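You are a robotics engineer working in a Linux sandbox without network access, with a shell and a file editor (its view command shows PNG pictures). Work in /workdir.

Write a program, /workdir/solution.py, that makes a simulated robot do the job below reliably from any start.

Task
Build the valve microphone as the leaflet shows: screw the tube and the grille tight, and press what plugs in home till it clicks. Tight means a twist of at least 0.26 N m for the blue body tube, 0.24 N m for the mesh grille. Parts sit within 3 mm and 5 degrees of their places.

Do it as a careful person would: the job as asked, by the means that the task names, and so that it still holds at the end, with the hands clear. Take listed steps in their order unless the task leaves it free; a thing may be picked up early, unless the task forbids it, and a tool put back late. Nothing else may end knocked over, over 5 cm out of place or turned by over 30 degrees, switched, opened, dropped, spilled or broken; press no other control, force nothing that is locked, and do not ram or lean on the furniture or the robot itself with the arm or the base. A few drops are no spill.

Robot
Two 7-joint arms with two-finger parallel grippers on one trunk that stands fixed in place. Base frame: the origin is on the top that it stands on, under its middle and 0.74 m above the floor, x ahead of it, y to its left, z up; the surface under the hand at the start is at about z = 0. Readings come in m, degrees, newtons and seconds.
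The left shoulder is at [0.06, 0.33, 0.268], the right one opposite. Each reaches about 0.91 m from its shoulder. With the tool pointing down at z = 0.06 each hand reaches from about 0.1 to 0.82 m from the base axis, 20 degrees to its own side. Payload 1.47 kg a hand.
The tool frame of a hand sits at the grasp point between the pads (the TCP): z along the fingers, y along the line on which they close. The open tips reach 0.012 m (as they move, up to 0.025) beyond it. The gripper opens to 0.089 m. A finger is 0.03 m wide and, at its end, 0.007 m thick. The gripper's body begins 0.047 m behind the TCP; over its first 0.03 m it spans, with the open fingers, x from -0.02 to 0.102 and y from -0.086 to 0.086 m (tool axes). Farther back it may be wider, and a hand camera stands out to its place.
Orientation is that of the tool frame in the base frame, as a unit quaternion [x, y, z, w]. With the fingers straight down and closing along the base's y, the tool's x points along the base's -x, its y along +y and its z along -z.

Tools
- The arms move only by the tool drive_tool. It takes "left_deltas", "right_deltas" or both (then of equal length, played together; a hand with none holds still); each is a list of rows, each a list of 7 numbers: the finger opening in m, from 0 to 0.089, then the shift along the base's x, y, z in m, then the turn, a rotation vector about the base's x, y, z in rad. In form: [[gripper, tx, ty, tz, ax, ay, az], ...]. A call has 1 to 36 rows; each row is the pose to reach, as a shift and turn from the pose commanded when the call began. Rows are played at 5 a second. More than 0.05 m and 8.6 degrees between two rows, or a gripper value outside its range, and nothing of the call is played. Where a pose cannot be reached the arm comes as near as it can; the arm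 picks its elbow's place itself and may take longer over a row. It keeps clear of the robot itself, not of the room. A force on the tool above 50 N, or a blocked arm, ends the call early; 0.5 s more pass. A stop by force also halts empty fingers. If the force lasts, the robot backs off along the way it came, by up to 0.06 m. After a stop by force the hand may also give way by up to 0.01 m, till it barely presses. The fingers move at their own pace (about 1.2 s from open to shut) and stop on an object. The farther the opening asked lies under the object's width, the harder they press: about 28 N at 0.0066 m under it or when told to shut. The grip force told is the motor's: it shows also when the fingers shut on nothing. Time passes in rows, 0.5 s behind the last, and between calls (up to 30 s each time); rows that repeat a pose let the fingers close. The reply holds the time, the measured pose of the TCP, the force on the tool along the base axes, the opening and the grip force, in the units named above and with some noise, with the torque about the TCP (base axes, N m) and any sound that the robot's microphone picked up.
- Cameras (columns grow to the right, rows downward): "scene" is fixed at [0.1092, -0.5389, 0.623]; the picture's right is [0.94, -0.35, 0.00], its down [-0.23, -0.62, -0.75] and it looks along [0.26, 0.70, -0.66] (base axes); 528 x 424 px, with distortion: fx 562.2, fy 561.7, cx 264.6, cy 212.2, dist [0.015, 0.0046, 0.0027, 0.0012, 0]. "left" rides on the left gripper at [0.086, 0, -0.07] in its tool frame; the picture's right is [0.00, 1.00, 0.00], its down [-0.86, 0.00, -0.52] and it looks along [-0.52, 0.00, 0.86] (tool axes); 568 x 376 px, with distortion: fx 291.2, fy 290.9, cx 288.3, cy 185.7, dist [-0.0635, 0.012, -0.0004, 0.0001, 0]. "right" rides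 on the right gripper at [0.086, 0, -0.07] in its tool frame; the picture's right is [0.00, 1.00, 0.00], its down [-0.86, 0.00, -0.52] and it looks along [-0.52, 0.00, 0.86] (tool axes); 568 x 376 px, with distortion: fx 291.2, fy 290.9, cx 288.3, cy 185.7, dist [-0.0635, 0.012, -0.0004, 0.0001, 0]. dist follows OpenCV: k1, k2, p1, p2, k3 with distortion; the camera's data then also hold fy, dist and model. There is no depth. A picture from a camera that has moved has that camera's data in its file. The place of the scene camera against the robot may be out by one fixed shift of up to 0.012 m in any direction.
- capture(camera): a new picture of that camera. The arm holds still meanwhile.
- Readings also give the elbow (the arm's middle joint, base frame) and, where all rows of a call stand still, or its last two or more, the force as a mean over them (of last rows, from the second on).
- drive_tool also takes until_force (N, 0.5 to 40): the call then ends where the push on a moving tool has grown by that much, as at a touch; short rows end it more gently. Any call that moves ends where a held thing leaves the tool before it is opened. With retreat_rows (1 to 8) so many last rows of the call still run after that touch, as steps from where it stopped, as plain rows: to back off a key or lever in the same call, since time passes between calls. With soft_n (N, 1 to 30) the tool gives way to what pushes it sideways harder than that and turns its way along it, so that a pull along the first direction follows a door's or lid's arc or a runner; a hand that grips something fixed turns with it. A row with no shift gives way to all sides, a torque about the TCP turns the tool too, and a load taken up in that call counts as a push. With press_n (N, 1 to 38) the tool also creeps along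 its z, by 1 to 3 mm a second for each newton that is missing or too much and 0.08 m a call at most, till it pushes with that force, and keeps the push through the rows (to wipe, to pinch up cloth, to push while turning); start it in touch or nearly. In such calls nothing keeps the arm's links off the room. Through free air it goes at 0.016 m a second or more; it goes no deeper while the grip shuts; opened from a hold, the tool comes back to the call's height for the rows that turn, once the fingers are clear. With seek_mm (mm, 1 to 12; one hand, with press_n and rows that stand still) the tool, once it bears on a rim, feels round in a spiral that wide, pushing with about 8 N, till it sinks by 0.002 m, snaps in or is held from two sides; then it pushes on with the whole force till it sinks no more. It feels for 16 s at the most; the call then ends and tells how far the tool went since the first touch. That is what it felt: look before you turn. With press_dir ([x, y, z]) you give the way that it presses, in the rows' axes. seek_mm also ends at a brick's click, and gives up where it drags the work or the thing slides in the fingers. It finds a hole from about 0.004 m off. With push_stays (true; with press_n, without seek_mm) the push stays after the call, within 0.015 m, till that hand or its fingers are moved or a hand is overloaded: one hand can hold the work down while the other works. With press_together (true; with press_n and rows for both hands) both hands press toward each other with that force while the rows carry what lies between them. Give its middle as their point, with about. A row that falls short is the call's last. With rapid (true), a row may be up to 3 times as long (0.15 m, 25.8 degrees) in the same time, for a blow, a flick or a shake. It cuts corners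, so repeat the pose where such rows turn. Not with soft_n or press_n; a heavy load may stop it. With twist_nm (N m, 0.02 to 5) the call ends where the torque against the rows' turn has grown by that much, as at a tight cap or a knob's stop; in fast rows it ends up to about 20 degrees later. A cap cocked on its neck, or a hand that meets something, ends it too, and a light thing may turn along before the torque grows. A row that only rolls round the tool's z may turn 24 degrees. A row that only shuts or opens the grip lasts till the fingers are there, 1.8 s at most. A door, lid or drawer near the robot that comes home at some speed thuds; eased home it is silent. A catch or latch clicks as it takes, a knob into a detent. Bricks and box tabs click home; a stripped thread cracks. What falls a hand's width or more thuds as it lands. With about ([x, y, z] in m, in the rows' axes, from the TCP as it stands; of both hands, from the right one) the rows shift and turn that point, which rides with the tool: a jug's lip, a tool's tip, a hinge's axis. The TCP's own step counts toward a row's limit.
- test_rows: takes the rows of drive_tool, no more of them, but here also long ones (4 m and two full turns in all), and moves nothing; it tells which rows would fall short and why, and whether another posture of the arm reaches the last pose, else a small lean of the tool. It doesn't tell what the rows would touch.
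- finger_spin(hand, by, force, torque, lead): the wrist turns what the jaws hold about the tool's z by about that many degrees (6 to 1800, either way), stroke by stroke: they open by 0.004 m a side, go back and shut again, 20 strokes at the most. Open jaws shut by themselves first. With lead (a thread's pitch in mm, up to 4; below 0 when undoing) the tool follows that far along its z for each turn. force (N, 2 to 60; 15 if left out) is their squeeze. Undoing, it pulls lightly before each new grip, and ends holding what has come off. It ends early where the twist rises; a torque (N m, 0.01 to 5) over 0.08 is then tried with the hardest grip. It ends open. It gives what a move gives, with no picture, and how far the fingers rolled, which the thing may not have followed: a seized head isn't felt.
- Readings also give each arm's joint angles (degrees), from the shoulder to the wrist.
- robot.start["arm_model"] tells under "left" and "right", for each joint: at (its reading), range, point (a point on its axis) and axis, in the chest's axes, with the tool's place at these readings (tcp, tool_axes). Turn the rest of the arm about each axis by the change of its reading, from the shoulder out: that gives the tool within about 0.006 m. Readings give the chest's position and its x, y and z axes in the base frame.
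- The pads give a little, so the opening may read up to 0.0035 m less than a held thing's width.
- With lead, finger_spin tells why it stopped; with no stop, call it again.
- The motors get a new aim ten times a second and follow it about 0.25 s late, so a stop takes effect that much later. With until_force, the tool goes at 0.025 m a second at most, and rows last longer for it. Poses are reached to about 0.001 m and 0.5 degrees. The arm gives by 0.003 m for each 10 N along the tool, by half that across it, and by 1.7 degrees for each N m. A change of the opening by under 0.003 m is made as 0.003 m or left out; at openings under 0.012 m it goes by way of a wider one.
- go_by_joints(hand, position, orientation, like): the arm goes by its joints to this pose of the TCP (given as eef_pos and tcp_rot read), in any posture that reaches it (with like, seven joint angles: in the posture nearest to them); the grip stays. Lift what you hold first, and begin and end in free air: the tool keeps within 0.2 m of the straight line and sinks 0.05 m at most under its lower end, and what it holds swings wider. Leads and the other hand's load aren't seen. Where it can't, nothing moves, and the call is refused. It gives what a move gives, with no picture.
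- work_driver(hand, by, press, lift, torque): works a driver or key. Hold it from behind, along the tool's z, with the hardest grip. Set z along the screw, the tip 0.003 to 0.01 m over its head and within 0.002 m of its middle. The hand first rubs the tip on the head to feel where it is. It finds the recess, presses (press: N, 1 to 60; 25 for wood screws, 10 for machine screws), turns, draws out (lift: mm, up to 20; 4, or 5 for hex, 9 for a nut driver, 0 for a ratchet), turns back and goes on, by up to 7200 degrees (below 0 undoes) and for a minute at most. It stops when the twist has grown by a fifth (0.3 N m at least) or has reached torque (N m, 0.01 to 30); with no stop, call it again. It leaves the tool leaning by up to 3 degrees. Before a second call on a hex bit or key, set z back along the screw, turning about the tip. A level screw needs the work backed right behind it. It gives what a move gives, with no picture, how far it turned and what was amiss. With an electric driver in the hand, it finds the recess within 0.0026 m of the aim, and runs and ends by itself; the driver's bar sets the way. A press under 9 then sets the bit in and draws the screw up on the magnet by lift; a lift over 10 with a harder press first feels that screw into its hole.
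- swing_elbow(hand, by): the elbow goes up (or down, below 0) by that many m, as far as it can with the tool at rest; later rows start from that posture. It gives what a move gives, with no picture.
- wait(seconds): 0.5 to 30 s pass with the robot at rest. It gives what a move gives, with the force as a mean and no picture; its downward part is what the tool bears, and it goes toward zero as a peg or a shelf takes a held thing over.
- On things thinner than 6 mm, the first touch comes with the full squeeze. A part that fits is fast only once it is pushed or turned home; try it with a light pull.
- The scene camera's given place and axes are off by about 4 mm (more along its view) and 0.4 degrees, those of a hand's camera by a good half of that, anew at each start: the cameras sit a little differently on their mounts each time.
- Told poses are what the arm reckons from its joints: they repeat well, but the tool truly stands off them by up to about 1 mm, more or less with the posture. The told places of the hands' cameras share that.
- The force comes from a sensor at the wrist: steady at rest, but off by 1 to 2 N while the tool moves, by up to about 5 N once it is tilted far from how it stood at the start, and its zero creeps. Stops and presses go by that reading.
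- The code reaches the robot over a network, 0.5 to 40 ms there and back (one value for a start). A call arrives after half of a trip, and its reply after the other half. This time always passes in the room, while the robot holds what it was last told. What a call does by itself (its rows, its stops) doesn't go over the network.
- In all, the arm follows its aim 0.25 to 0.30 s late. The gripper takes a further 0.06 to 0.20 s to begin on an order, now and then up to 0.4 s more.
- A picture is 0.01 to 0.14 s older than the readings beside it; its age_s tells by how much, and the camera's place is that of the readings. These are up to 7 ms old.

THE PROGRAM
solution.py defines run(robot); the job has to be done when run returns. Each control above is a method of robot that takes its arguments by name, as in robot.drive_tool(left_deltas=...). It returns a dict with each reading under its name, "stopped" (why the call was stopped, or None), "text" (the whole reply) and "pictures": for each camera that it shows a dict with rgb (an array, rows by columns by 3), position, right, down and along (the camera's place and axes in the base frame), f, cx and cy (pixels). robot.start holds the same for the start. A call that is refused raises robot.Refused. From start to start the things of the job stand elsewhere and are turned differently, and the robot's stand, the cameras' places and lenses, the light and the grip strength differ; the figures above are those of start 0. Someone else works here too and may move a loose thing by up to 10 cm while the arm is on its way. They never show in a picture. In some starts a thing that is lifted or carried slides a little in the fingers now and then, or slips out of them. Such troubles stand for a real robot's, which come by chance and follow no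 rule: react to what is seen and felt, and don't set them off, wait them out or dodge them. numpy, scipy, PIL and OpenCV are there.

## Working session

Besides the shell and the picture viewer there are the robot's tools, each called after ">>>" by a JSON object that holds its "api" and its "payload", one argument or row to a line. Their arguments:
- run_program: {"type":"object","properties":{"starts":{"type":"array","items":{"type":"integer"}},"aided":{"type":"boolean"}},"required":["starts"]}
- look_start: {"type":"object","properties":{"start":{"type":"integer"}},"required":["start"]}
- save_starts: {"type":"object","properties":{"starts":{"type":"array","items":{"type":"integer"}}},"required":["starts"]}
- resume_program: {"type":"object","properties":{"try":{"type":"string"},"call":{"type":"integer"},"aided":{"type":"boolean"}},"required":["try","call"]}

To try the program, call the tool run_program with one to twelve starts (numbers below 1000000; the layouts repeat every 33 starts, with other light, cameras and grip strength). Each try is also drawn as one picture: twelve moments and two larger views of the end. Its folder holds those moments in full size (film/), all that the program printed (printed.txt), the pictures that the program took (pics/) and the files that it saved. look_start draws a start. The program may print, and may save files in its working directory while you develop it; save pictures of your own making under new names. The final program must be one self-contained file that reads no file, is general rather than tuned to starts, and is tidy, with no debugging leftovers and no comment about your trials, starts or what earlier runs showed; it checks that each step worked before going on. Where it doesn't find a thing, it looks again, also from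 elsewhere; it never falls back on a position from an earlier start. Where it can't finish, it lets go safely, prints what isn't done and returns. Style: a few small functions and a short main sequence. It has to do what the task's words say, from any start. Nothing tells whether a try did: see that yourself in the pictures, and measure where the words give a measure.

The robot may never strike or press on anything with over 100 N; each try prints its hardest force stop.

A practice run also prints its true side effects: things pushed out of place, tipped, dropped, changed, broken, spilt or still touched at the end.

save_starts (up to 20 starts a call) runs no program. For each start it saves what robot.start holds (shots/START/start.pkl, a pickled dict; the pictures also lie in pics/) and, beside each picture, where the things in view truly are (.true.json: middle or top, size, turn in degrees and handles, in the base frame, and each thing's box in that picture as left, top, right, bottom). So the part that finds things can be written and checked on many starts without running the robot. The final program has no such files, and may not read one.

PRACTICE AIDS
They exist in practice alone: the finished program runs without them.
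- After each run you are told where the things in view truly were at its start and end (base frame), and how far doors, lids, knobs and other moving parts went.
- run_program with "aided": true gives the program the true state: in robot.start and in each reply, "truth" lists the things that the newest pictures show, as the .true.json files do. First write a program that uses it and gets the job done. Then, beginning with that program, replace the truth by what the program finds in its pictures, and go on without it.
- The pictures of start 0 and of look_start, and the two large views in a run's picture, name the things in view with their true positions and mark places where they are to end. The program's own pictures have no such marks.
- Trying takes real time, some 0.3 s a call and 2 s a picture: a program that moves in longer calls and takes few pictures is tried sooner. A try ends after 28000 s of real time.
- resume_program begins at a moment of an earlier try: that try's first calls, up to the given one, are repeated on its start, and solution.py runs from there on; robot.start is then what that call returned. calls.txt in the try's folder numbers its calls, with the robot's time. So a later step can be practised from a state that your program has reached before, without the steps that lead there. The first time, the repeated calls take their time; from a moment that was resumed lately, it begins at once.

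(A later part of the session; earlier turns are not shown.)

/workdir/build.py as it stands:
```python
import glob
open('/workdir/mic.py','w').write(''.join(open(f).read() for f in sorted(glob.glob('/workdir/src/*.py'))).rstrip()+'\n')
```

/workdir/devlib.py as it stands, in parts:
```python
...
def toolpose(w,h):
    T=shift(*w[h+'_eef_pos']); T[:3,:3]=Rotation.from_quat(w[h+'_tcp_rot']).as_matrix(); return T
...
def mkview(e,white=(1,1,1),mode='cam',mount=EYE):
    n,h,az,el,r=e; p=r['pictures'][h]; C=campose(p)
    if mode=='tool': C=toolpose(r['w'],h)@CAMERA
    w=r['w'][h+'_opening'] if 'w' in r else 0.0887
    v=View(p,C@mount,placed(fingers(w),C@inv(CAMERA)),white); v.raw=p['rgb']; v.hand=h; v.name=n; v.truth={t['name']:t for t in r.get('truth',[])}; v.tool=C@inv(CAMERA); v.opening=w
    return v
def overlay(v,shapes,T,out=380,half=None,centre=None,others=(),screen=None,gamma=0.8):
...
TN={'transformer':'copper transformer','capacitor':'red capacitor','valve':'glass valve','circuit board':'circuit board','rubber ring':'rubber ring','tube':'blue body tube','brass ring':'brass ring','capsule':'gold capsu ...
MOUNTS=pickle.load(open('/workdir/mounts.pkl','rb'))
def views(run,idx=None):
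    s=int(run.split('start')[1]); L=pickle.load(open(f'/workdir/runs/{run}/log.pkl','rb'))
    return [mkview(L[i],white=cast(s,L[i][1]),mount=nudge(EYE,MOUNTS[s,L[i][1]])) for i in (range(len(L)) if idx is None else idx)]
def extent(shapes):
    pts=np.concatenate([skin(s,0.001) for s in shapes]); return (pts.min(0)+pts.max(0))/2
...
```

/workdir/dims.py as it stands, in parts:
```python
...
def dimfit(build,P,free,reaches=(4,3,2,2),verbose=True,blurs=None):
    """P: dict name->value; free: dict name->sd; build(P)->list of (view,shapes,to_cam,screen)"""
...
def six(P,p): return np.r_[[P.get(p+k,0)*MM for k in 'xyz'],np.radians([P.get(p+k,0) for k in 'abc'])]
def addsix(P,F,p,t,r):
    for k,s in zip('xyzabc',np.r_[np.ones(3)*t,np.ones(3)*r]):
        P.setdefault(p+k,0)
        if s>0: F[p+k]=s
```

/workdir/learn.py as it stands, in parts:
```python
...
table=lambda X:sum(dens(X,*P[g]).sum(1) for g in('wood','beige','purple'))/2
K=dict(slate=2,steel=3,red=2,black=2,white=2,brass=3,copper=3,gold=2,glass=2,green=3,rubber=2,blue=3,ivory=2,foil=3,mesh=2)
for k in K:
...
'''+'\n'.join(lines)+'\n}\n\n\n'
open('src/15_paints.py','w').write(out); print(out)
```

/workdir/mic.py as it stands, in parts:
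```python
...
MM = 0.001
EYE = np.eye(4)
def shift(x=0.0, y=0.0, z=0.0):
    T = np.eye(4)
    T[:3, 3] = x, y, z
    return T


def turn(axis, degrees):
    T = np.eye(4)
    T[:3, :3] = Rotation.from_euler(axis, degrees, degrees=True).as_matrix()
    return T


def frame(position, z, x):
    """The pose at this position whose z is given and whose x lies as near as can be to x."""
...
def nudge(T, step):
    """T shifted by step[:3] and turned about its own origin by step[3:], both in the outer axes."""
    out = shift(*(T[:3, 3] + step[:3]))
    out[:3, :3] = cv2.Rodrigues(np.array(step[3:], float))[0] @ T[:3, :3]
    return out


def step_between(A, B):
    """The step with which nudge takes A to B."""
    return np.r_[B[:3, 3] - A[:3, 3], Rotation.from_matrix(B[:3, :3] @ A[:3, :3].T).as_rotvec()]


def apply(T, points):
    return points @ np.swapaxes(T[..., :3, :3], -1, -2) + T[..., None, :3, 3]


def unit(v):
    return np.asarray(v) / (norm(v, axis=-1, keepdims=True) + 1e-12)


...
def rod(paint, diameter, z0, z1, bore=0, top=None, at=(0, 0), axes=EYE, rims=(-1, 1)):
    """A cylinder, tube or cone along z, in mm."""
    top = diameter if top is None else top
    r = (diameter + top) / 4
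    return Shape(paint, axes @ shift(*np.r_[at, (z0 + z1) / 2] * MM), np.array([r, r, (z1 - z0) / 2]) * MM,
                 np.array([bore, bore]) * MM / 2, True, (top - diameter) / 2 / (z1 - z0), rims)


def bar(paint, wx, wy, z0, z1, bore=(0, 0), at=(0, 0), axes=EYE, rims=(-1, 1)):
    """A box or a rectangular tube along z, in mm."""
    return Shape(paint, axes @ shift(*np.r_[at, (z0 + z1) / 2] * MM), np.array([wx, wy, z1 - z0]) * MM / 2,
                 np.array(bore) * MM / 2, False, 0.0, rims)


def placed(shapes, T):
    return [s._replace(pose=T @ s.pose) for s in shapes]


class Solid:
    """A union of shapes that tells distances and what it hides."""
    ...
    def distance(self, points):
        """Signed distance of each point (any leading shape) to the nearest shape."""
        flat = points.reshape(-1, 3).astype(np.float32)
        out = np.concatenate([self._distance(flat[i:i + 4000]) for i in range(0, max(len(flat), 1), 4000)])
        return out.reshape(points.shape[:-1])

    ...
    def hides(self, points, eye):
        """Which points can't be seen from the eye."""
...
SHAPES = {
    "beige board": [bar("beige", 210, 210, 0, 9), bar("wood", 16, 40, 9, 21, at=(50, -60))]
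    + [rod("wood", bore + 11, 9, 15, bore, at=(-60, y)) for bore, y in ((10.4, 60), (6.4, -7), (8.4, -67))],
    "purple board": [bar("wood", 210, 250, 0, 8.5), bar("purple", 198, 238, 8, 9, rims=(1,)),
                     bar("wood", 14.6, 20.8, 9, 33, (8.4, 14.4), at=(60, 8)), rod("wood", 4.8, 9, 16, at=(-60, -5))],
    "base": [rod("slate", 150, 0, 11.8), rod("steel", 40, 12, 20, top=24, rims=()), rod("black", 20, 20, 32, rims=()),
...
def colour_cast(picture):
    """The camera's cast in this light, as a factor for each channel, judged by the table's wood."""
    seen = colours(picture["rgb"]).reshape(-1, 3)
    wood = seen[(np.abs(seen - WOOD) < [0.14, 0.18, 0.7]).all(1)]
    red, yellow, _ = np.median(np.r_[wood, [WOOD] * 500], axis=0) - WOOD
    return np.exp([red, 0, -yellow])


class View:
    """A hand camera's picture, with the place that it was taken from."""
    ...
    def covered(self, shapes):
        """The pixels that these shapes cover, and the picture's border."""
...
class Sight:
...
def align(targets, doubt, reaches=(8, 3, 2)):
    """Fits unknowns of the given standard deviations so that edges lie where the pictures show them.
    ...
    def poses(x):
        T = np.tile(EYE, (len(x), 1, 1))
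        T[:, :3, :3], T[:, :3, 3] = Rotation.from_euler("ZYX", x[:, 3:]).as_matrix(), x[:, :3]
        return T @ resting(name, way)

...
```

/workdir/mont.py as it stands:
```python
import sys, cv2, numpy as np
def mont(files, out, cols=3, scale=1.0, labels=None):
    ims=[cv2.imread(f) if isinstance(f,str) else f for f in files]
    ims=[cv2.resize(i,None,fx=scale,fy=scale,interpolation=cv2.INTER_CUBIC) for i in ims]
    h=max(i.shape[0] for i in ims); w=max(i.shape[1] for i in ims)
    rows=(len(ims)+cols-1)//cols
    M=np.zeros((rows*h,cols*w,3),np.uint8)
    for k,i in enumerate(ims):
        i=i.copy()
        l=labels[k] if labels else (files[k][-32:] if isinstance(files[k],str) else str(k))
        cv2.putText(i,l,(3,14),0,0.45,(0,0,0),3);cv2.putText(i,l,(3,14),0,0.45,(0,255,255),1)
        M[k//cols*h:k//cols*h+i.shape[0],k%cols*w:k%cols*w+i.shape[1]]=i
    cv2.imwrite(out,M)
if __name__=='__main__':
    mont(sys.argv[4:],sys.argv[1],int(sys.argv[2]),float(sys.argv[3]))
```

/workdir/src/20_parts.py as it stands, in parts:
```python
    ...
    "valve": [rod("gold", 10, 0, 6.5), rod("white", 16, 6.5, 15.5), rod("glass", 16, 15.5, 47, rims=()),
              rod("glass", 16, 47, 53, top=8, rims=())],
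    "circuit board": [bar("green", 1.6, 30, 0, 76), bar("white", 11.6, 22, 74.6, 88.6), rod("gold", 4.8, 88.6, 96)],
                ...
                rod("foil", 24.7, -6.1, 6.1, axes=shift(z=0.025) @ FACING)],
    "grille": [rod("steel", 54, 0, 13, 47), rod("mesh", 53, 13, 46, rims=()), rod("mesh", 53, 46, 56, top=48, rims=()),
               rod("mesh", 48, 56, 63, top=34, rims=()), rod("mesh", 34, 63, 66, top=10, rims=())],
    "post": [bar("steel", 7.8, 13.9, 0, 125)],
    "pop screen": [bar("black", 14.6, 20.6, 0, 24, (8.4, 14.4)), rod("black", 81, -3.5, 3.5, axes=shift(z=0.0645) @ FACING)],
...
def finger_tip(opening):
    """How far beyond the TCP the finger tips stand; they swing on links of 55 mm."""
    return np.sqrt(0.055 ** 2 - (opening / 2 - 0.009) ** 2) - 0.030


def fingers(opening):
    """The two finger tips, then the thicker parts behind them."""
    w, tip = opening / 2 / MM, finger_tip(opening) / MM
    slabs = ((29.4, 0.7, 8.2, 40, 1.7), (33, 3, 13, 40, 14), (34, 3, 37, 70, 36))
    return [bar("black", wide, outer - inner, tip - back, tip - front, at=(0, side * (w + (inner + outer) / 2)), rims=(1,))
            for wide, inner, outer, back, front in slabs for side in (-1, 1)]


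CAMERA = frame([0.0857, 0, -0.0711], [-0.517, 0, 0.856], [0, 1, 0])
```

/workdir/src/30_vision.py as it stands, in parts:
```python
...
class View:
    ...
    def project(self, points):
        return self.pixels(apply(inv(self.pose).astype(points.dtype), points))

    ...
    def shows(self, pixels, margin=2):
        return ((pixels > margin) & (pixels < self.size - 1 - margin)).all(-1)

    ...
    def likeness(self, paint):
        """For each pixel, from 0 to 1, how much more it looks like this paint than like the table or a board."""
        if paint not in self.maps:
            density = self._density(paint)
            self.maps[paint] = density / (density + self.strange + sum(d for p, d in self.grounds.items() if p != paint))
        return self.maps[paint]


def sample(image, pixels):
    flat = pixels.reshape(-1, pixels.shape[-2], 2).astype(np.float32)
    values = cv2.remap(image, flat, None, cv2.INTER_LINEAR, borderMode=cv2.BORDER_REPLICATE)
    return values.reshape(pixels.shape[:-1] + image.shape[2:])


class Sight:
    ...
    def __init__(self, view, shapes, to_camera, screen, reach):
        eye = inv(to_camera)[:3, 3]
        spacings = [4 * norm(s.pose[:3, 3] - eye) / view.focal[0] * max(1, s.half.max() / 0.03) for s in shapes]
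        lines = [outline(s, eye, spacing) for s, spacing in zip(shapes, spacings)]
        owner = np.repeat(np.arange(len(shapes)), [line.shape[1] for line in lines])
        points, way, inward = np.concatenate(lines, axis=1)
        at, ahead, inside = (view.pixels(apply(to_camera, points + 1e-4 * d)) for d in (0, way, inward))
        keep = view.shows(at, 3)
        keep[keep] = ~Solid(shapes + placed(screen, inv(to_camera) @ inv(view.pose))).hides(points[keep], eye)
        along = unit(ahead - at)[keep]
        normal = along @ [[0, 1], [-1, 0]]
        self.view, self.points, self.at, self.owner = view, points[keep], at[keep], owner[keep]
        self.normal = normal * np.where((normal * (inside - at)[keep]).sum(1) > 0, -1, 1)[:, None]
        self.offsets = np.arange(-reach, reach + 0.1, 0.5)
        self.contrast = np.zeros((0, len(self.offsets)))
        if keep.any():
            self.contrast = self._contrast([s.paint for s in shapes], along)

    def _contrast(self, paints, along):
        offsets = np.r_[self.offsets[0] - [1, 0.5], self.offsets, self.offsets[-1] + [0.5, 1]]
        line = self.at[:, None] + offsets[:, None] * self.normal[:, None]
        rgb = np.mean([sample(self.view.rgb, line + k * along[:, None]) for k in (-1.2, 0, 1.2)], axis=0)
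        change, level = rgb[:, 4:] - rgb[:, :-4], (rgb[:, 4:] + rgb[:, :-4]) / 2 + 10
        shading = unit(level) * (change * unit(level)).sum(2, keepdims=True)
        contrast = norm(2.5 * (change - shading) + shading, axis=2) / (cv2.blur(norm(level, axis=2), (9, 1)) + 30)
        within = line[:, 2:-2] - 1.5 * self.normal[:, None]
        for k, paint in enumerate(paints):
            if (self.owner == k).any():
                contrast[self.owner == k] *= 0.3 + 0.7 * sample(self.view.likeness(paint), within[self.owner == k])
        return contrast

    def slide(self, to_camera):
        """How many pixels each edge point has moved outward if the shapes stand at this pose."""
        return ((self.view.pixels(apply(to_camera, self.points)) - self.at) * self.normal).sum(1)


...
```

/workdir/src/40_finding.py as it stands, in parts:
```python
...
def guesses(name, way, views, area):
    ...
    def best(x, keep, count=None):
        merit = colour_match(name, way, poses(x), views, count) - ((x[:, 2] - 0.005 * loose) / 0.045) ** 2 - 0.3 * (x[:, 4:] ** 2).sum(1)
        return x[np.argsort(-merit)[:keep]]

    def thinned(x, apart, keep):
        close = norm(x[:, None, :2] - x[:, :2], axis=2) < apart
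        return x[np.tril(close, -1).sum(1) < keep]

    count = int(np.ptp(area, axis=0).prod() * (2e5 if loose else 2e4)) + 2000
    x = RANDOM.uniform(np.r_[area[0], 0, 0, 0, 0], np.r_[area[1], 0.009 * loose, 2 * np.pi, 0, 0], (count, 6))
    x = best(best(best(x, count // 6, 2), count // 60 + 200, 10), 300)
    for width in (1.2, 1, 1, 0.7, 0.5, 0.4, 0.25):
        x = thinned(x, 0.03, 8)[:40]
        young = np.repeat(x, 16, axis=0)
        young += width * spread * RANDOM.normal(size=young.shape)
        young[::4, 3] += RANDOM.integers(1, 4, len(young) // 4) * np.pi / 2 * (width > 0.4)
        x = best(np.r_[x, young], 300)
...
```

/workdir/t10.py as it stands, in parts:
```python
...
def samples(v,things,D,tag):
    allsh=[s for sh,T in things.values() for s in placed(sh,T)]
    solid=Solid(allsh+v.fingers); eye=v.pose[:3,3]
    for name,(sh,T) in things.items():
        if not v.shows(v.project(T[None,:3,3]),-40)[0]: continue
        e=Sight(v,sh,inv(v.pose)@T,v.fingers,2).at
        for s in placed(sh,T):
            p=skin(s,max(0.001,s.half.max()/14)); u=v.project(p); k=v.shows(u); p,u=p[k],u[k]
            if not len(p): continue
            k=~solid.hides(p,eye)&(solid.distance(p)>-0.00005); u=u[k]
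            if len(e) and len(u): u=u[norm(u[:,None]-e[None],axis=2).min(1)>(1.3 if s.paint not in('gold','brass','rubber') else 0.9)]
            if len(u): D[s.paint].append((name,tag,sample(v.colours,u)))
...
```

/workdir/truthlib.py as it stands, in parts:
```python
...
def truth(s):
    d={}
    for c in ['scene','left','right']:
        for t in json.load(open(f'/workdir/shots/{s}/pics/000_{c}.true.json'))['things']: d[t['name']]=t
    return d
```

```bash
cd /workdir && python3 - <<'E'
s=open('src/30_vision.py').read()
a=s.index("    def _contrast"); b=s.index("    def slide")
s=s[:a]+'''    def _contrast(self, paints, along):
        offsets = np.arange(self.offsets[0] - 4, self.offsets[-1] + 4.1, 0.5)
        line = self.at[:, None] + offsets[:, None] * self.normal[:, None]
        strip = line + np.array([-1.2, 0, 1.2])[:, None, None, None] * along[:, None]
        rgb = sample(self.view.rgb, strip).mean(0)[:, 6:-6]
        change, level = rgb[:, 4:] - rgb[:, :-4], (rgb[:, 4:] + rgb[:, :-4]) / 2 + 10
        shading = unit(level) * (change * unit(level)).sum(2, keepdims=True)
        contrast = norm(2.5 * (change - shading) + shading, axis=2) / (cv2.blur(norm(level, axis=2), (9, 1)) + 30)
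        for k in np.unique(self.owner):
            like = cv2.blur(sample(self.view.likeness(paints[k]), strip[:, self.owner == k]).mean(0), (5, 1))
            within, beyond = 0.3 + 0.7 * like[:, 4:-12], 1 - 0.7 * like[:, 14:-2]
            contrast[self.owner == k] *= within * beyond / beyond.max(1, keepdims=True)
        return contrast

'''+s[b:]
s=s.replace("""        keep[keep] = ~Solid(shapes + placed(screen, inv(to_camera) @ inv(view.pose))).hides(points[keep], eye)
""","""        opaque = [s for s in shapes + placed(screen, inv(to_camera) @ inv(view.pose)) if s.paint != "glass"]
        keep[keep] = ~Solid(opaque).hides(points[keep], eye)
""")
open('src/30_vision.py','w').write(s)
s=open('src/15_paints.py').read().replace('    "slate"','    "core": [[100,12,16,450,5,7,35]],\n    "slate"')
open('src/15_paints.py','w').write(s)
E
python3 build.py; cat > t16.py <<'E'
from dims import *
FD=pickle.load(open('found7.pkl','rb'))
def go(name,starts,model,P,F,extra=(),rot=(2,2,3)):
    sets=[]
    for s in starts:
        T=FD[s][name]; c=apply(T,extent(SHAPES[name])[None])
        V=[v for v in views(f'007_start{s}') if v.shows(v.project(c),20)[0] and TN[name] in v.truth and norm(v.truth[TN[name]]['centre']-c[0])<0.012]
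        for r,i in extra:
            if r.endswith(f'start{s}'): V=[v for v in views(r,i)]+V
        t=np.array(V[-1].truth[TN[name]]['centre']); sets.append((shift(*(t-c[0]))@T,V))
    def build(P):
        sh=model(P); return [(v,sh,inv(v.pose)@T@nudge(EYE,six(P,f'_{i}')),v.fingers) for i,(T,V) in enumerate(sets) for v in V]
    for i in range(len(sets)): addsix(P,F,f'_{i}',0.7,rot)
    P=dimfit(build,P,F,(4,3,2,2))
    return [overlay(v,sh,v.pose@tc,out=300) for v,sh,tc,_ in build(P) if norm(tc[:3,3])<0.3][:6]
if __name__=='__main__':
  ims=go('valve',[1,2,3,5,10],lambda P:[rod("gold",10,0,6.5),rod("white",P['c'],6.5,P['b']),rod("core",P['k'],P['b'],P['e'],rims=()),rod("glass",P['d'],P['b'],47,rims=()),rod("glass",P['d'],47,53,top=P['t'],rims=())],dict(b=15.5,c=16,d=16,k=11,e=42,t=8),dict(b=1,c=.5,d=.5,k=2,t=2),[('005_start1',[4,5])])
  ims+=go('grille',[0,2,4,5,7,8,10],lambda P:[rod("steel",P['d'],0,P['a'],P['b']),rod("mesh",P['m'],P['a'],46,rims=()),rod("mesh",P['m'],46,55,top=P['t1'],rims=()),rod("mesh",P['t1'],55,62,top=P['t2'],rims=()),rod("mesh",P['t2'],62,P['L'],top=14,rims=())],dict(d=54,a=13,b=47,m=53,t1=48,t2=36,L=66),dict(d=1,a=2,b=2,m=1,t1=3,t2=5,L=1),[('005_start0',[21,22])])
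  mont(ims,'v/a.png',6,1)
E
python3 t16.py
```

```text
rms 0.39 found 0.362 b=15.36(0.16) c=15.98(0.21) d=16.08(0.16) k=15.95(0.18) t=7.44(1.15)
rms 0.35 found 0.393 d=54.36(0.15) a=13.53(0.08) b=46.92(0.22) m=53.12(0.15) t1=50.17(0.54) t2=38.59(1.18) L=66.12(0.62)
```

View /workdir/v/a.png

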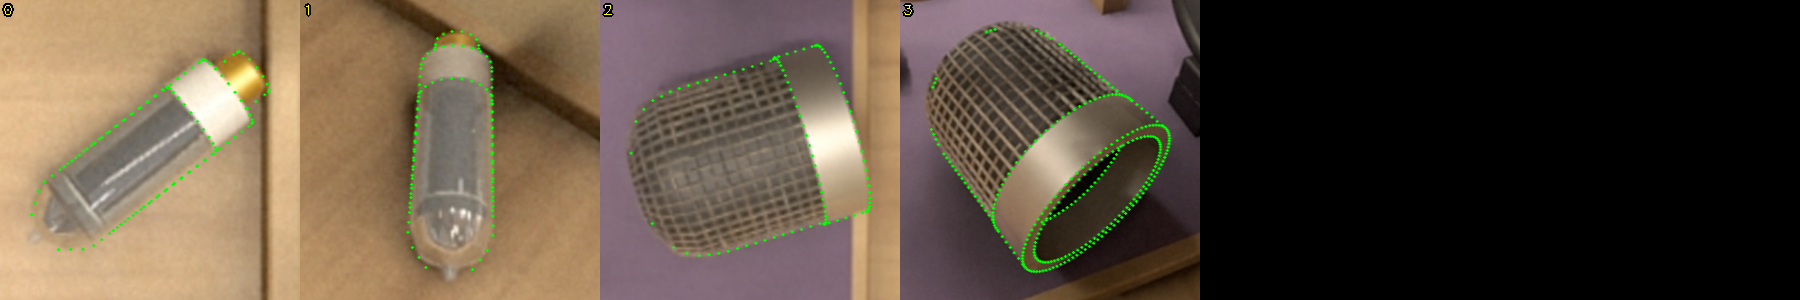

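```bash
cd /workdir && python3 - <<'E'
s=open('src/20_parts.py').read()
s=s.replace('''rod("glass", 16, 47, 53, top=8, rims=())],''','''rod("glass", 16, 47, 53, top=8, rims=()), rod("core", 10.5, 15.5, 42, rims=())],''')
a=s.index('    "grille": ['); b=s.index('    "post": [')
s=s[:a]+'''    "grille": [rod("steel", 54.2, 0, 13.5, 46.9), rod("mesh", 53, 13.5, 46, rims=()), rod("mesh", 53, 46, 55, top=50, rims=()),
               rod("mesh", 50, 55, 62, top=38.6, rims=()), rod("mesh", 38.6, 62, 66, top=14, rims=())],
'''+s[b:]
open('src/20_parts.py','w').write(s)
s=open('src/40_finding.py').read()
s=s.replace("- 0.3 * (x[:, 4:] ** 2).sum(1)\n","- 0.3 * (x[:, 4:] ** 2).sum(1)\n        merit += 0.04 * np.cos(x[:, 3]) * name.endswith(\"board\") * (not loose)\n")
s=s.replace("(2e5 if loose else 2e4)","(3e5 if loose else 3e4)")
open('src/40_finding.py','w').write(s)
s=open('t10.py').read()
s=s.replace("solid=Solid(allsh+v.fingers)","solid=Solid(allsh+v.fingers); clear=Solid([s for s in allsh if s.paint!='glass']+v.fingers)").replace("k=~solid.hides(p,eye)&(solid.distance(p)>-0.00005)","so=clear if s.paint=='core' else solid; k=~so.hides(p,eye)&(so.distance(p)>-0.00005)")
open('t10.py','w').write(s)
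s=open('learn.py').read().replace("glass=2,","glass=2,core=1,")
open('learn.py','w').write(s)
E
python3 build.py && python3 t10.py && python3 learn.py | grep -E 'core|glass' && python3 build.py; export OMP_NUM_THREADS=1 OPENBLAS_NUM_THREADS=1; python3 t15.py base,"beige board","purple board",tube,"pop screen",post,grille,capsule,valve
```

```text
    "glass": [[63, 18, 26, 454, 4, 6, 33], [37, 10, 13, 462, 5, 6, 28]],
    "core": [[100, 11, 16, 449, 6, 9, 32]],
base     0.75/0.00   0   -0 |0.73/0.00   2    0 |0.78/0.00   1    0 |0.77/0.00   1   -0 |0.79/0.00   1   -0 |0.72/0.00   1    0 |0.77/0.00   1   -0 |0.72/0.00   1   -0 |0.75/0.00   1   -0 |0.73/0.00   1   -0 |0.77/0.00   2    0 0.7s
beige bo 0.53/0.18   3   -0 |0.57/0.21   1   -0 |0.60/0.25   2   -0 |0.56/0.24   1   -0 |0.64/0.00   2    0 |0.27/0.27  60    3 |0.55/0.30   2   -0 |0.47/0.26   2   -1 |0.47/0.21   2   -1 |0.51/0.19   1   -1 |0.60/0.29   1   -0 0.6s
purple b 0.50/0.19   1   -0 |0.49/0.33   1   -0 |0.46/0.19   1   -0 |0.49/0.27   2   -0 |0.49/0.36   1   -0 |0.47/0.31   1   -0 |0.47/0.26   1   -0 |0.52/0.26   1   -0 |0.43/0.25   1   -0 |0.43/0.20   2   -0 |0.46/0.29   1   -0 0.6s
tube     0.64/0.00   2    1 |0.64/0.34   0   -1 |0.71/0.00   1   -0 |0.71/0.00   3    1 |0.73/0.31   1   -0 |0.62/0.31   1    1 |0.69/0.27   1    0 |0.71/0.00   1   -1 |0.70/0.00   2    0 |0.72/0.00   1   -1 |0.72/0.00   2   -1 3.3s
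pop scre 0.67/0.31   1    1 |0.68/0.34   1    1 |0.94/0.30   1    0 |0.92/0.36   3    1 |1.04/0.27   1    1 |1.17/0.31   1    1 |0.89/0.30   2    0 |0.88/0.29   1    1 |0.62/0.25   1    1 |0.73/0.34   3    0 |0.90/0.30   1    1 2.4s
post     0.62/0.31   1    0 |0.58/0.26   1    0 |0.54/0.30   1    0 |0.84/0.32   2    1 |0.64/0.28   1    0 |0.62/0.30   1    0 |0.85/0.23   1    0 |0.88/0.27   1    1 |0.69/0.23   1    0 |0.64/0.44   2    0 |0.72/0.32   1    0 2.3s
grille   0.71/0.08   1   -0 |0.67/0.22   1   -1 |0.61/0.14   1   -1 |0.43/0.27   7    9 |0.70/0.18   1    0 |0.66/0.27   2   -2 |0.35/0.35 945 -149 |0.71/0.19   1   -1 |0.68/0.22   2   -1 |0.62/0.14   4   -2 |0.75/0.18   2   -1 3.4s
capsule  1.18/0.00   0    0 |0.82/0.01   1   -1 |0.77/0.02   1   -1 |0.79/0.02   2    0 |0.74/0.02   1    0 |0.75/0.01   1   -4 |0.84/0.03   3   -4 |0.80/0.02   2   -2 |0.79/0.03   1   -1 |0.78/0.07   4   -0 |0.75/0.24   2   -1 2.3s
valve    0.46/0.32   3    0 |0.66/0.35   4    4 |0.56/0.35   2  -10 |0.63/0.01   1    3 |0.66/0.34   1   -0 |0.69/0.32   2   -0 |0.81/0.32   3    0 |0.71/0.29   2    0 |0.86/0.40   2    0 |0.79/0.39   2    0 |0.67/0.34   5    1 2.3s
```

```bash
cd /workdir
python3 - <<'E'
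s=open('src/20_parts.py').read()
s=s.replace('''

CAMERA =''','''

def gripper(opening):
    w, tip = opening / 2 / MM, finger_tip(opening) / MM
    return fingers(opening) + [bar("black", 40, 2 * w + 96, tip - 85, tip - 72), bar("black", 42, 104, -70, -47),
                               bar("black", 76, 104, -150, -70), bar("black", 26, 36, -120, -80, at=(-46, 0)),
                               bar("black", 26, 44, -96, -66, at=(91, 0)), bar("black", 60, 30, -128, -88, at=(62, 0))]


CAMERA =''')
open('src/20_parts.py','w').write(s)
E
cat > src/50_robot.py <<'E'


# ---------------------------------------------------------------- the robot

OPEN, SHUT = 0.089, 0.0


class Arm:
    """The kinematics of one arm, for many postures at once. Angles are in radians."""

    def __init__(self, model, chest):
        self.at, self.limits = np.radians(model["at"]), np.radians(model["range"]).T
        self.axes, self.points = unit(np.array(model["axis"])), np.array(model["point"]) + chest
        self.tool = frame(np.array(model["tcp"]) + chest, model["tool_axes"][2], model["tool_axes"][0])

    def chain(self, joints):
        """The tool's pose, and a point on each joint's axis with that axis."""
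        steps = np.tile(EYE, (len(joints), 7, 1, 1))
        turns = Rotation.from_rotvec(((joints - self.at)[..., None] * self.axes).reshape(-1, 3))
        steps[..., :3, :3] = turns.as_matrix().reshape(-1, 7, 3, 3)
        steps[..., :3, 3] = self.points - (steps[..., :3, :3] @ self.points[..., None])[..., 0]
        for k in range(1, 7):
            steps[:, k] = steps[:, k - 1] @ steps[:, k]
        axes = (steps[..., :3, :3] @ self.axes[..., None])[..., 0]
        return steps[:, 6] @ self.tool, apply(steps, self.points[:, None])[:, :, 0], axes

    def bones(self, joints):
        """The middles of balls of 60 mm radius that make up the arm from the elbow to the wrist."""
        points = self.chain(joints)[1]
        return np.concatenate([np.linspace(points[:, a], points[:, b], n, axis=1) for a, b, n in ((3, 4, 7), (4, 6, 3))], axis=1)

    def solve(self, targets, like=None):
        """Joint angles for each target, near `like` or else with the elbow up, and a cost for the posture."""
        low, high = self.limits + np.radians([[4], [-4]])
        joints = np.tile(np.radians([0, 0, 0, 70, 0, 70, 0]) if like is None else like, (len(targets), 1))
        if like is None:
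            wrist = targets[:, :3, 3] - 0.2 * targets[:, :3, 2] - self.points[0]
            joints[:, 0] = np.arctan2(wrist[:, 1], wrist[:, 0]) * self.axes[0, 2]
            tool, _, axes = self.chain(joints)
            joints[:, 6] = (steps_to(tool, targets)[:, 3:] * axes[:, 6]).sum(1)
        for k in range(40):
            tool, points, axes = self.chain(joints)
            miss = steps_to(tool, targets) * [1, 1, 1, 0.3, 0.3, 0.3]
            J = np.concatenate([np.cross(axes, tool[:, None, :3, 3] - points), 0.3 * axes], axis=2).transpose(0, 2, 1)
            free = like is None and k < 12
            crowding = np.maximum(joints - high + 0.25, 0) - np.maximum(low + 0.25 - joints, 0)
            wish = -(crowding * [1, 1, 1, 1, 1, 1, not free] + joints * [0, 0, 0.25, 0, 0.08, 0, 0] * (like is None)) * (k < 32)
            lack = miss[..., None] - J @ wish[..., None]
            step = wish + (J.transpose(0, 2, 1) @ np.linalg.solve(J @ J.transpose(0, 2, 1) + 2e-4 * np.eye(6), lack))[..., 0]
            joints = joints + step / np.maximum(1, np.abs(step).max(1, keepdims=True) / 0.4)
            if free:
                joints[:, 6] = (joints[:, 6] + np.pi) % (2 * np.pi) - np.pi
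            joints = np.clip(joints, low, high) if not free else np.c_[np.clip(joints, low, high)[:, :6], joints[:, 6]]
        strain = 8 * (crowding ** 2).sum(1) + 0.15 * joints[:, 2] ** 2 + 0.05 * joints[:, 4] ** 2
        return joints, np.where(norm(miss, axis=1) < 0.0007, strain, 100)


def steps_to(poses, targets):
    turns = Rotation.from_matrix(targets[:, :3, :3] @ poses[:, :3, :3].transpose(0, 2, 1))
    return np.c_[targets[:, :3, 3] - poses[:, :3, 3], turns.as_rotvec()]


class Hand:
    """One arm with its gripper and camera: what it last read, what it holds, and its plain moves."""

    def __init__(self, robot, side):
        self.robot, self.side, self.sign = robot, side, 1 if side == "left" else -1
        self.arm = Arm(robot.start["arm_model"][side], np.array(robot.start["chest position"]))
        self.cast, self.mount = colour_cast(robot.start["pictures"][side]), EYE
        self.grip, self.load, self.held, self.other = OPEN, None, EYE, None
        self.read(robot.start)

    def read(self, reply):
        self.pose = shift(*reply[self.side + "_eef_pos"])
        self.pose[:3, :3] = Rotation.from_quat(reply[self.side + "_tcp_rot"]).as_matrix()
        self.joints = np.radians(reply[self.side + "_joint angles"])
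        self.opening = reply[self.side + "_opening"]
        self.force = np.array(reply.get(self.side + "_mean force", reply[self.side + "_force"]))
        self.torque = np.array(reply[self.side + "_torque"])

    def call(self, control, **arguments):
        reply = getattr(self.robot, control)(**arguments)
        self.read(reply)
        self.other.read(reply)
        return reply

    def play(self, steps, **options):
        rows = [[float(self.grip)] + [float(x) for x in step] for step in steps]
        return self.call("drive_tool", **{self.side + "_deltas": rows}, **options)

    def move(self, target, pace=0.025, rest=1, **options):
        """Goes straight to the target with so many metres a row. Tells whether nothing stopped it."""
        while True:
            step = step_between(self.pose, target)
            count = int(max(norm(step[:3]) / pace, norm(step[3:]) / 0.12)) + 1
            shares = np.minimum(np.arange(1, count + rest + 1) / count, 1)[:36]
            reply = self.play(shares[:, None] * step, **options)
            if reply["stopped"] or shares[-1] == 1 or norm(step_between(self.pose, target)) > norm(step) - 0.005:
                return not reply["stopped"]

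    def move_exactly(self, target, pace=0.025):
        self.move(target, pace, rest=2)
        miss = step_between(self.pose, target)
        if norm(miss[:3]) > 0.0002 or norm(miss[3:]) > 0.004:
            self.move(target, pace, rest=2)

    def set_grip(self, opening):
        self.grip = np.clip(opening, SHUT, OPEN)
        self.play(np.zeros((3, 6)))

    def swing(self, joints):
        """Goes to these joint angles in a straight line through the joints' space."""
        count = int(np.abs(joints - self.joints)[:6].max() / 0.9) + 1
        for stop in np.linspace(self.joints, joints, count + 1)[1:]:
            pose = self.arm.chain(stop[None])[0][0]
            self.call("go_by_joints", hand=self.side, position=pose[:3, 3].tolist(), like=np.degrees(stop).tolist(),
                      orientation=Rotation.from_matrix(pose[:3, :3]).as_quat().tolist())

    def look(self):
        picture = self.robot.capture(camera=self.side)["pictures"][self.side]
        camera = frame(picture["position"], picture["along"], picture["right"])
        return View(picture, camera @ self.mount, placed(fingers(self.opening), self.pose), self.cast)

    def calibrate(self, views):
        """Finds how the camera truly sits on the hand from the finger tips in these views, and corrects the views."""
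        tips = [(v, v.fingers[:2], lambda x, v=v: inv(v.pose @ shift(*x)), v.fingers[2:]) for v in views]
        offset, _ = align(tips, [0.002, 0.002, 0.003], (14, 6, 3, 2))
        self.mount = self.mount @ shift(*offset)
        for view in views:
            view.pose = view.pose @ shift(*offset)
            view.blind = view.covered(view.fingers)

    def shapes(self):
        """The gripper and what it holds, where they are."""
        return placed(gripper(self.opening), self.pose) + placed(SHAPES.get(self.load, []), self.pose @ self.held)
E
python3 build.py; cat > t17.py <<'E'
from devlib import *
st=pickle.load(open('shots/3/start.pkl','rb'))
print([k for k in st if k not in('pictures',)])
class R: start=st
H={s:Hand(R,s) for s in('left','right')}
for s,h in H.items():
    print(step_between(h.arm.chain(h.joints[None])[0][0],h.pose)*1000)
    Ts=np.array([shift(x,y*h.sign,z)@turn('z',a)@turn('y',180) for x,y,z in((.171,.357,.03),(.2,.33,.03),(.3,.0,.13),(.45,.6,.03),(.3,-.23,.2)) for a in(0,90,180,270)])
    t=time.time(); q,c=h.arm.solve(Ts); print(time.time()-t)
    if s=='left':
        for a,b in zip(q,c): print(np.degrees(a).round(),b.round(2))
for s in range(11):
    L=pickle.load(open(f'runs/007_start{s}/log.pkl','rb')); R.start=pickle.load(open(f'shots/{s}/start.pkl','rb'))
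    for side in H:
        h=Hand(R,side); V=[mkview(e,white=h.cast,mode='cam') for e in L if e[1]==side and e[0]=='survey']
        for v,e in zip(V,[e for e in L if e[1]==side and e[0]=='survey']): v.fingers=placed(fingers(v.opening),toolpose(e[4]['w'],side))
        h.calibrate(V); print(s,side[0],(h.mount[:3,3]*1000).round(1),((h.mount[:3,3]-MOUNTS[s,side][:3])*1000).round(1),end='   ')
    print()
E
python3 t17.py
```

```text
['stopped', 'text', 'time', 'left_eef_pos', 'left_tcp_rot', 'left_force', 'left_torque', 'left_opening', 'left_finger_force', 'left_joint angles', 'left_elbow', 'right_eef_pos', 'right_tcp_rot', 'right_force', 'right_torque', 'right_opening', 'right_finger_force', 'right_joint angles', 'right_elbow', 'chest position', 'chest axes', 'arm_model']
[ 0.   -0.39  0.31  0.02  1.23 -0.23]
0.00857853889465332
[  -7. -112.   -0.  177.   -1.  108.  171.] 100.0
[ -13. -112.    1.  177.    1.  107. -104.] 100.0
[ -14. -112.    0.  177.    0.  107.  -14.] 100.0
[ -14. -112.   -0.  177.   -0.  107.   76.] 100.0
[  -9. -112.  -37.  177.  -32.  102. -171.] 100.0
[  -0. -112.    0.  177.    0.   99.  -90.] 100.0
[  -0. -112.   -0.  177.   -0.   99.   -0.] 100.0
[  -0. -112.   -0.  177.   -0.   99.   90.] 100.0
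[  54.   -4.   -0.  138.   -0.   45. -126.] 0.0
[ 54.  -4.  -0. 138.  -0.  45. -36.] 0.0
[ 54.  -4.   0. 138.  -0.  45.  54.] 0.0
[ 54.  -4.   0. 138.  -0.  45. 144.] 0.0
[-35.  20.   0. 128.  -0.  32. 145.] 0.0
[ -35.   20.   -0.  128.    0.   32. -125.] 0.0
[-35.  20.  -0. 128.  -0.  32. -35.] 0.0
[-35.  20.   0. 128.  -0.  32.  55.] 0.0
[  67.   29.   -0.   83.   -0.   69. -113.] 0.0
[ 67.  29.  -0.  83.  -0.  69. -23.] 0.0
[67. 29.  0. 83. -0. 69. 67.] 0.0
[ 67.  29.  -0.  83.   0.  69. 157.] 0.0
[-0.74  0.27  0.09  0.18  0.09  0.8 ]
0.008240222930908203
0 l [-0.7  0.4  1.7] [-0.6 -0.1  0.7]   0 r [-1.6  1.2  1.7] [-1.   0.8 -0. ]   
1 l [ 4.2 -2.5 -1.2] [ 1.1 -0.7 -0.7]   1 r [-1.3  1.2  0.6] [-0.7  0.  -0.7]   
2 l [-1.  -0.9  2.6] [-0.5 -0.8 -0.7]   2 r [-1.3  3.3 -7.3] [-0.1  1.3 -0.4]   
3 l [ 1.1  0.3 -4.1] [ 1.1  1.2 -0.1]   3 r [ 2.   2.2 -3.2] [-0.2  0.7  0.2]   
4 l [0.3 1.  0.1] [-0.1  1.   0.1]   4 r [-0.1 -2.1  1. ] [-0.9  0.3  0.2]   
5 l [ 1.1 -1.  -2.3] [1.1 1.6 0.1]   5 r [0.2 1.6 2. ] [-0.5  0.7  0. ]   
6 l [-1.4  1.5 -7.8] [-0.8  1.1 -0.3]   6 r [3.9 0.2 0.8] [-0.8  0.7  0. ]   
7 l [-2.4 -2.1 -2.4] [-1.  -0.3  0.7]   7 r [ 0.8 -0.  -0.2] [-0.9  0.8  0.4]   
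8 l [-0.3  2.7 -3.5] [-0.7  2.1 -0.1]   8 r [ 2.5  2.2 -2.3] [-0.   0.9 -0.6]   
9 l [ 3.7  0.9 -1.5] [2.1 1.9 0.2]   9 r [-1.3  0.9 -2.2] [0.2 1.2 0.2]   
10 l [-0.6 -1.6 -3.1] [ 1.5 -0.9 -0.3]   10 r [-2.7 -0.  -4. ] [-0.2  0.4  0.1]   
```

```bash
cd /workdir && python3 - <<'E'
s=open('src/50_robot.py').read()
a=s.index("    def bones"); b=s.index("def steps_to")
s=s[:a]+'''    def balls(self, joints):
        """The middles of balls of 60 mm radius that make up the forearm and the wrist."""
        points = self.chain(joints)[1]
        return np.concatenate([np.linspace(points[:, a], points[:, b], n, axis=1) for a, b, n in ((3, 4, 6), (4, 6, 3))], axis=1)

    def limbs(self, joints):
        points = self.chain(joints[None])[1][0]
        return [rod("black", 120, -50, norm(b - a) / MM + 50 * more, axes=frame(a, b - a, [0.5, 0.6, 0.7]))
                for a, b, more in zip(points[[1, 3, 4]], points[[3, 4, 6]], (1, 1, 0))]

    def solve(self, targets, like=None):
        """Joint angles for each target, near `like` or else in the easiest posture, and a cost for the strain."""
        if like is not None:
            return self._descend(targets, np.tile(like, (len(targets), 1)), False)
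        wrist = targets[:, :3, 3] - 0.2 * targets[:, :3, 2] - self.points[0]
        seeds = np.radians([[0, 10, 0, 120, 0, 50, 0], [0, -20, 0, 150, 150, -50, 0], [0, -20, 0, 150, -150, -50, 0]])
        joints, targets = np.repeat(seeds, len(targets), axis=0), np.tile(targets, (len(seeds), 1, 1))
        joints[:, 0] = np.tile(np.arctan2(wrist[:, 1], wrist[:, 0]) * self.axes[0, 2], len(seeds))
        tool, _, axes = self.chain(joints)
        joints[:, 6] = (steps_to(tool, targets)[:, 3:] * axes[:, 6]).sum(1)
        joints, strain = self._descend(targets, joints, True)
        best = strain.reshape(len(seeds), -1).argmin(0) * len(wrist) + np.arange(len(wrist))
        return joints[best], strain[best]

    def _descend(self, targets, joints, afresh):
        low, high = self.limits + np.radians([[3], [-3]])
        for k in range(40):
            tool, points, axes = self.chain(joints)
            miss = steps_to(tool, targets) * [1, 1, 1, 0.3, 0.3, 0.3]
            J = np.concatenate([np.cross(axes, tool[:, None, :3, 3] - points), 0.3 * axes], axis=2).transpose(0, 2, 1)
            bound = np.arange(7) < (6 if afresh and k < 12 else 7)
            crowding = (np.maximum(joints - high + 0.2, 0) - np.maximum(low + 0.2 - joints, 0)) * bound
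            wish = -(crowding + joints * [0, 0, 0.2, 0, 0.03, 0, 0] * afresh) * (k < 32)
            lack = miss[..., None] - J @ wish[..., None]
            step = wish + (J.transpose(0, 2, 1) @ np.linalg.solve(J @ J.transpose(0, 2, 1) + 2e-4 * np.eye(6), lack))[..., 0]
            joints = joints + step / np.maximum(1, np.abs(step).max(1, keepdims=True) / 0.4)
            joints = np.where(bound, np.clip(joints, low, high), (joints + np.pi) % (2 * np.pi) - np.pi)
        strain = 40 * (crowding ** 2).sum(1) + 0.3 * joints[:, 2] ** 2 + 0.15 * joints[:, 4] ** 2
        return joints, np.where(norm(miss, axis=1) < 0.0007, strain, NEVER)


'''+s[b:]
s=s.replace("OPEN, SHUT = 0.089, 0.0","OPEN, SHUT = 0.089, 0.0\nNEVER = 100")
open('src/50_robot.py','w').write(s)
E
python3 build.py; cat > t17.py <<'E'
from devlib import *
class R: start=pickle.load(open('shots/3/start.pkl','rb'))
h=Hand(R,'left')
for z in (0.0,0.09):
  for r in (.11,.14,.17,.2,.22,.24,.26,.3,.7):
    Ts=np.array([shift(.06+r,.33,z)@turn('z',a)@turn('y',180) for a in(0,90,180)])
    q,c=h.arm.solve(Ts); print(z,r,*[f'{np.degrees(a).round().astype(int).tolist()} {b:.1f}' for a,b in zip(q,c)])
E
python3 t17.py
```

```text
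0.0 0.11 [37, -5, -31, 171, 170, -13, 17] 2.6 [-38, -5, 31, 171, -170, -13, 73] 2.6 [40, -5, -33, 171, 169, -13, -162] 2.5
0.0 0.14 [172, 20, 149, 178, 172, 36, 172] 100.0 [0, -113, 0, 178, 0, 101, -90] 100.0 [0, -113, 0, 178, 0, 101, 0] 100.0
0.0 0.17 [-24, 5, 27, 159, 171, -16, 12] 2.7 [-24, 5, 27, 159, 171, -16, 102] 2.7 [-28, 6, 33, 160, 169, -16, -165] 2.5
0.0 0.2 [-23, 10, 28, 154, 166, -18, 18] 1.6 [-23, 10, 28, 154, 166, -18, 108] 1.6 [-23, 10, 28, 154, 165, -18, -161] 1.6
0.0 0.22 [-21, 12, 26, 150, 164, -20, 20] 1.4 [-21, 12, 26, 150, 164, -20, 110] 1.4 [-21, 12, 26, 150, 164, -20, -160] 1.4
0.0 0.24 [-20, 15, 25, 146, 163, -21, 21] 1.3 [0, -7, 0, 175, 0, 12, -90] 0.9 [0, -7, 0, 175, 0, 12, 0] 0.9
0.0 0.26 [-19, 17, 24, 142, 162, -23, 21] 1.3 [0, -4, 0, 171, 0, 13, -90] 0.3 [0, -4, 0, 171, 0, 13, 0] 0.3
0.0 0.3 [-17, 23, 22, 133, 161, -27, 21] 1.2 [0, 2, 0, 163, 0, 15, -90] 0.0 [0, 2, 0, 163, 0, 15, 0] 0.0
0.0 0.7 [10, 66, -19, 54, 20, 62, 172] 1.7 [0, 65, 0, 55, 0, 61, -90] 0.0 [0, 65, 0, 55, 0, 61, 0] 0.0
0.09 0.11 [38, -33, -23, 170, 161, -42, 32] 1.4 [38, -33, -23, 170, 161, -42, 122] 1.4 [38, -33, -23, 170, 161, -42, -148] 1.4
0.09 0.14 [37, -25, -27, 164, 163, -40, 26] 1.3 [-38, -25, 27, 164, -163, -40, 64] 1.3 [37, -25, -27, 164, 163, -40, -154] 1.3
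0.09 0.17 [37, -17, -30, 158, 166, -38, 20] 1.7 [-37, -17, 30, 158, -166, -38, 70] 1.7 [38, -17, -30, 158, 166, -38, -160] 1.7
0.09 0.2 [-14, -51, 20, 178, 20, 52, 166] 100.0 [0, -49, 0, 178, 0, 50, -90] 100.0 [44, -11, -39, 152, 168, -37, -165] 2.4
0.09 0.22 [-15, -43, 20, 175, 19, 47, 167] 1.6 [0, -41, 0, 176, 0, 45, -90] 1.1 [0, -41, 0, 176, 0, 45, 0] 1.1
0.09 0.24 [-16, -36, 20, 172, 17, 44, 168] 1.1 [0, -35, 0, 172, 0, 42, -90] 0.4 [0, -35, 0, 172, 0, 42, 0] 0.4
0.09 0.26 [-17, -30, 21, 169, 16, 41, 169] 0.9 [0, -29, 0, 169, 0, 40, -90] 0.1 [0, -29, 0, 169, 0, 40, 0] 0.1
0.09 0.3 [-19, -20, 21, 161, 11, 38, 172] 1.5 [0, -19, 0, 162, 0, 37, -90] 0.0 [0, -19, 0, 162, 0, 37, 0] 0.0
0.09 0.7 [10, 59, -20, 52, 18, 71, 172] 100.0 [0, 58, 0, 52, 0, 70, -90] 0.0 [0, 58, 0, 52, 0, 70, 0] 0.0
```

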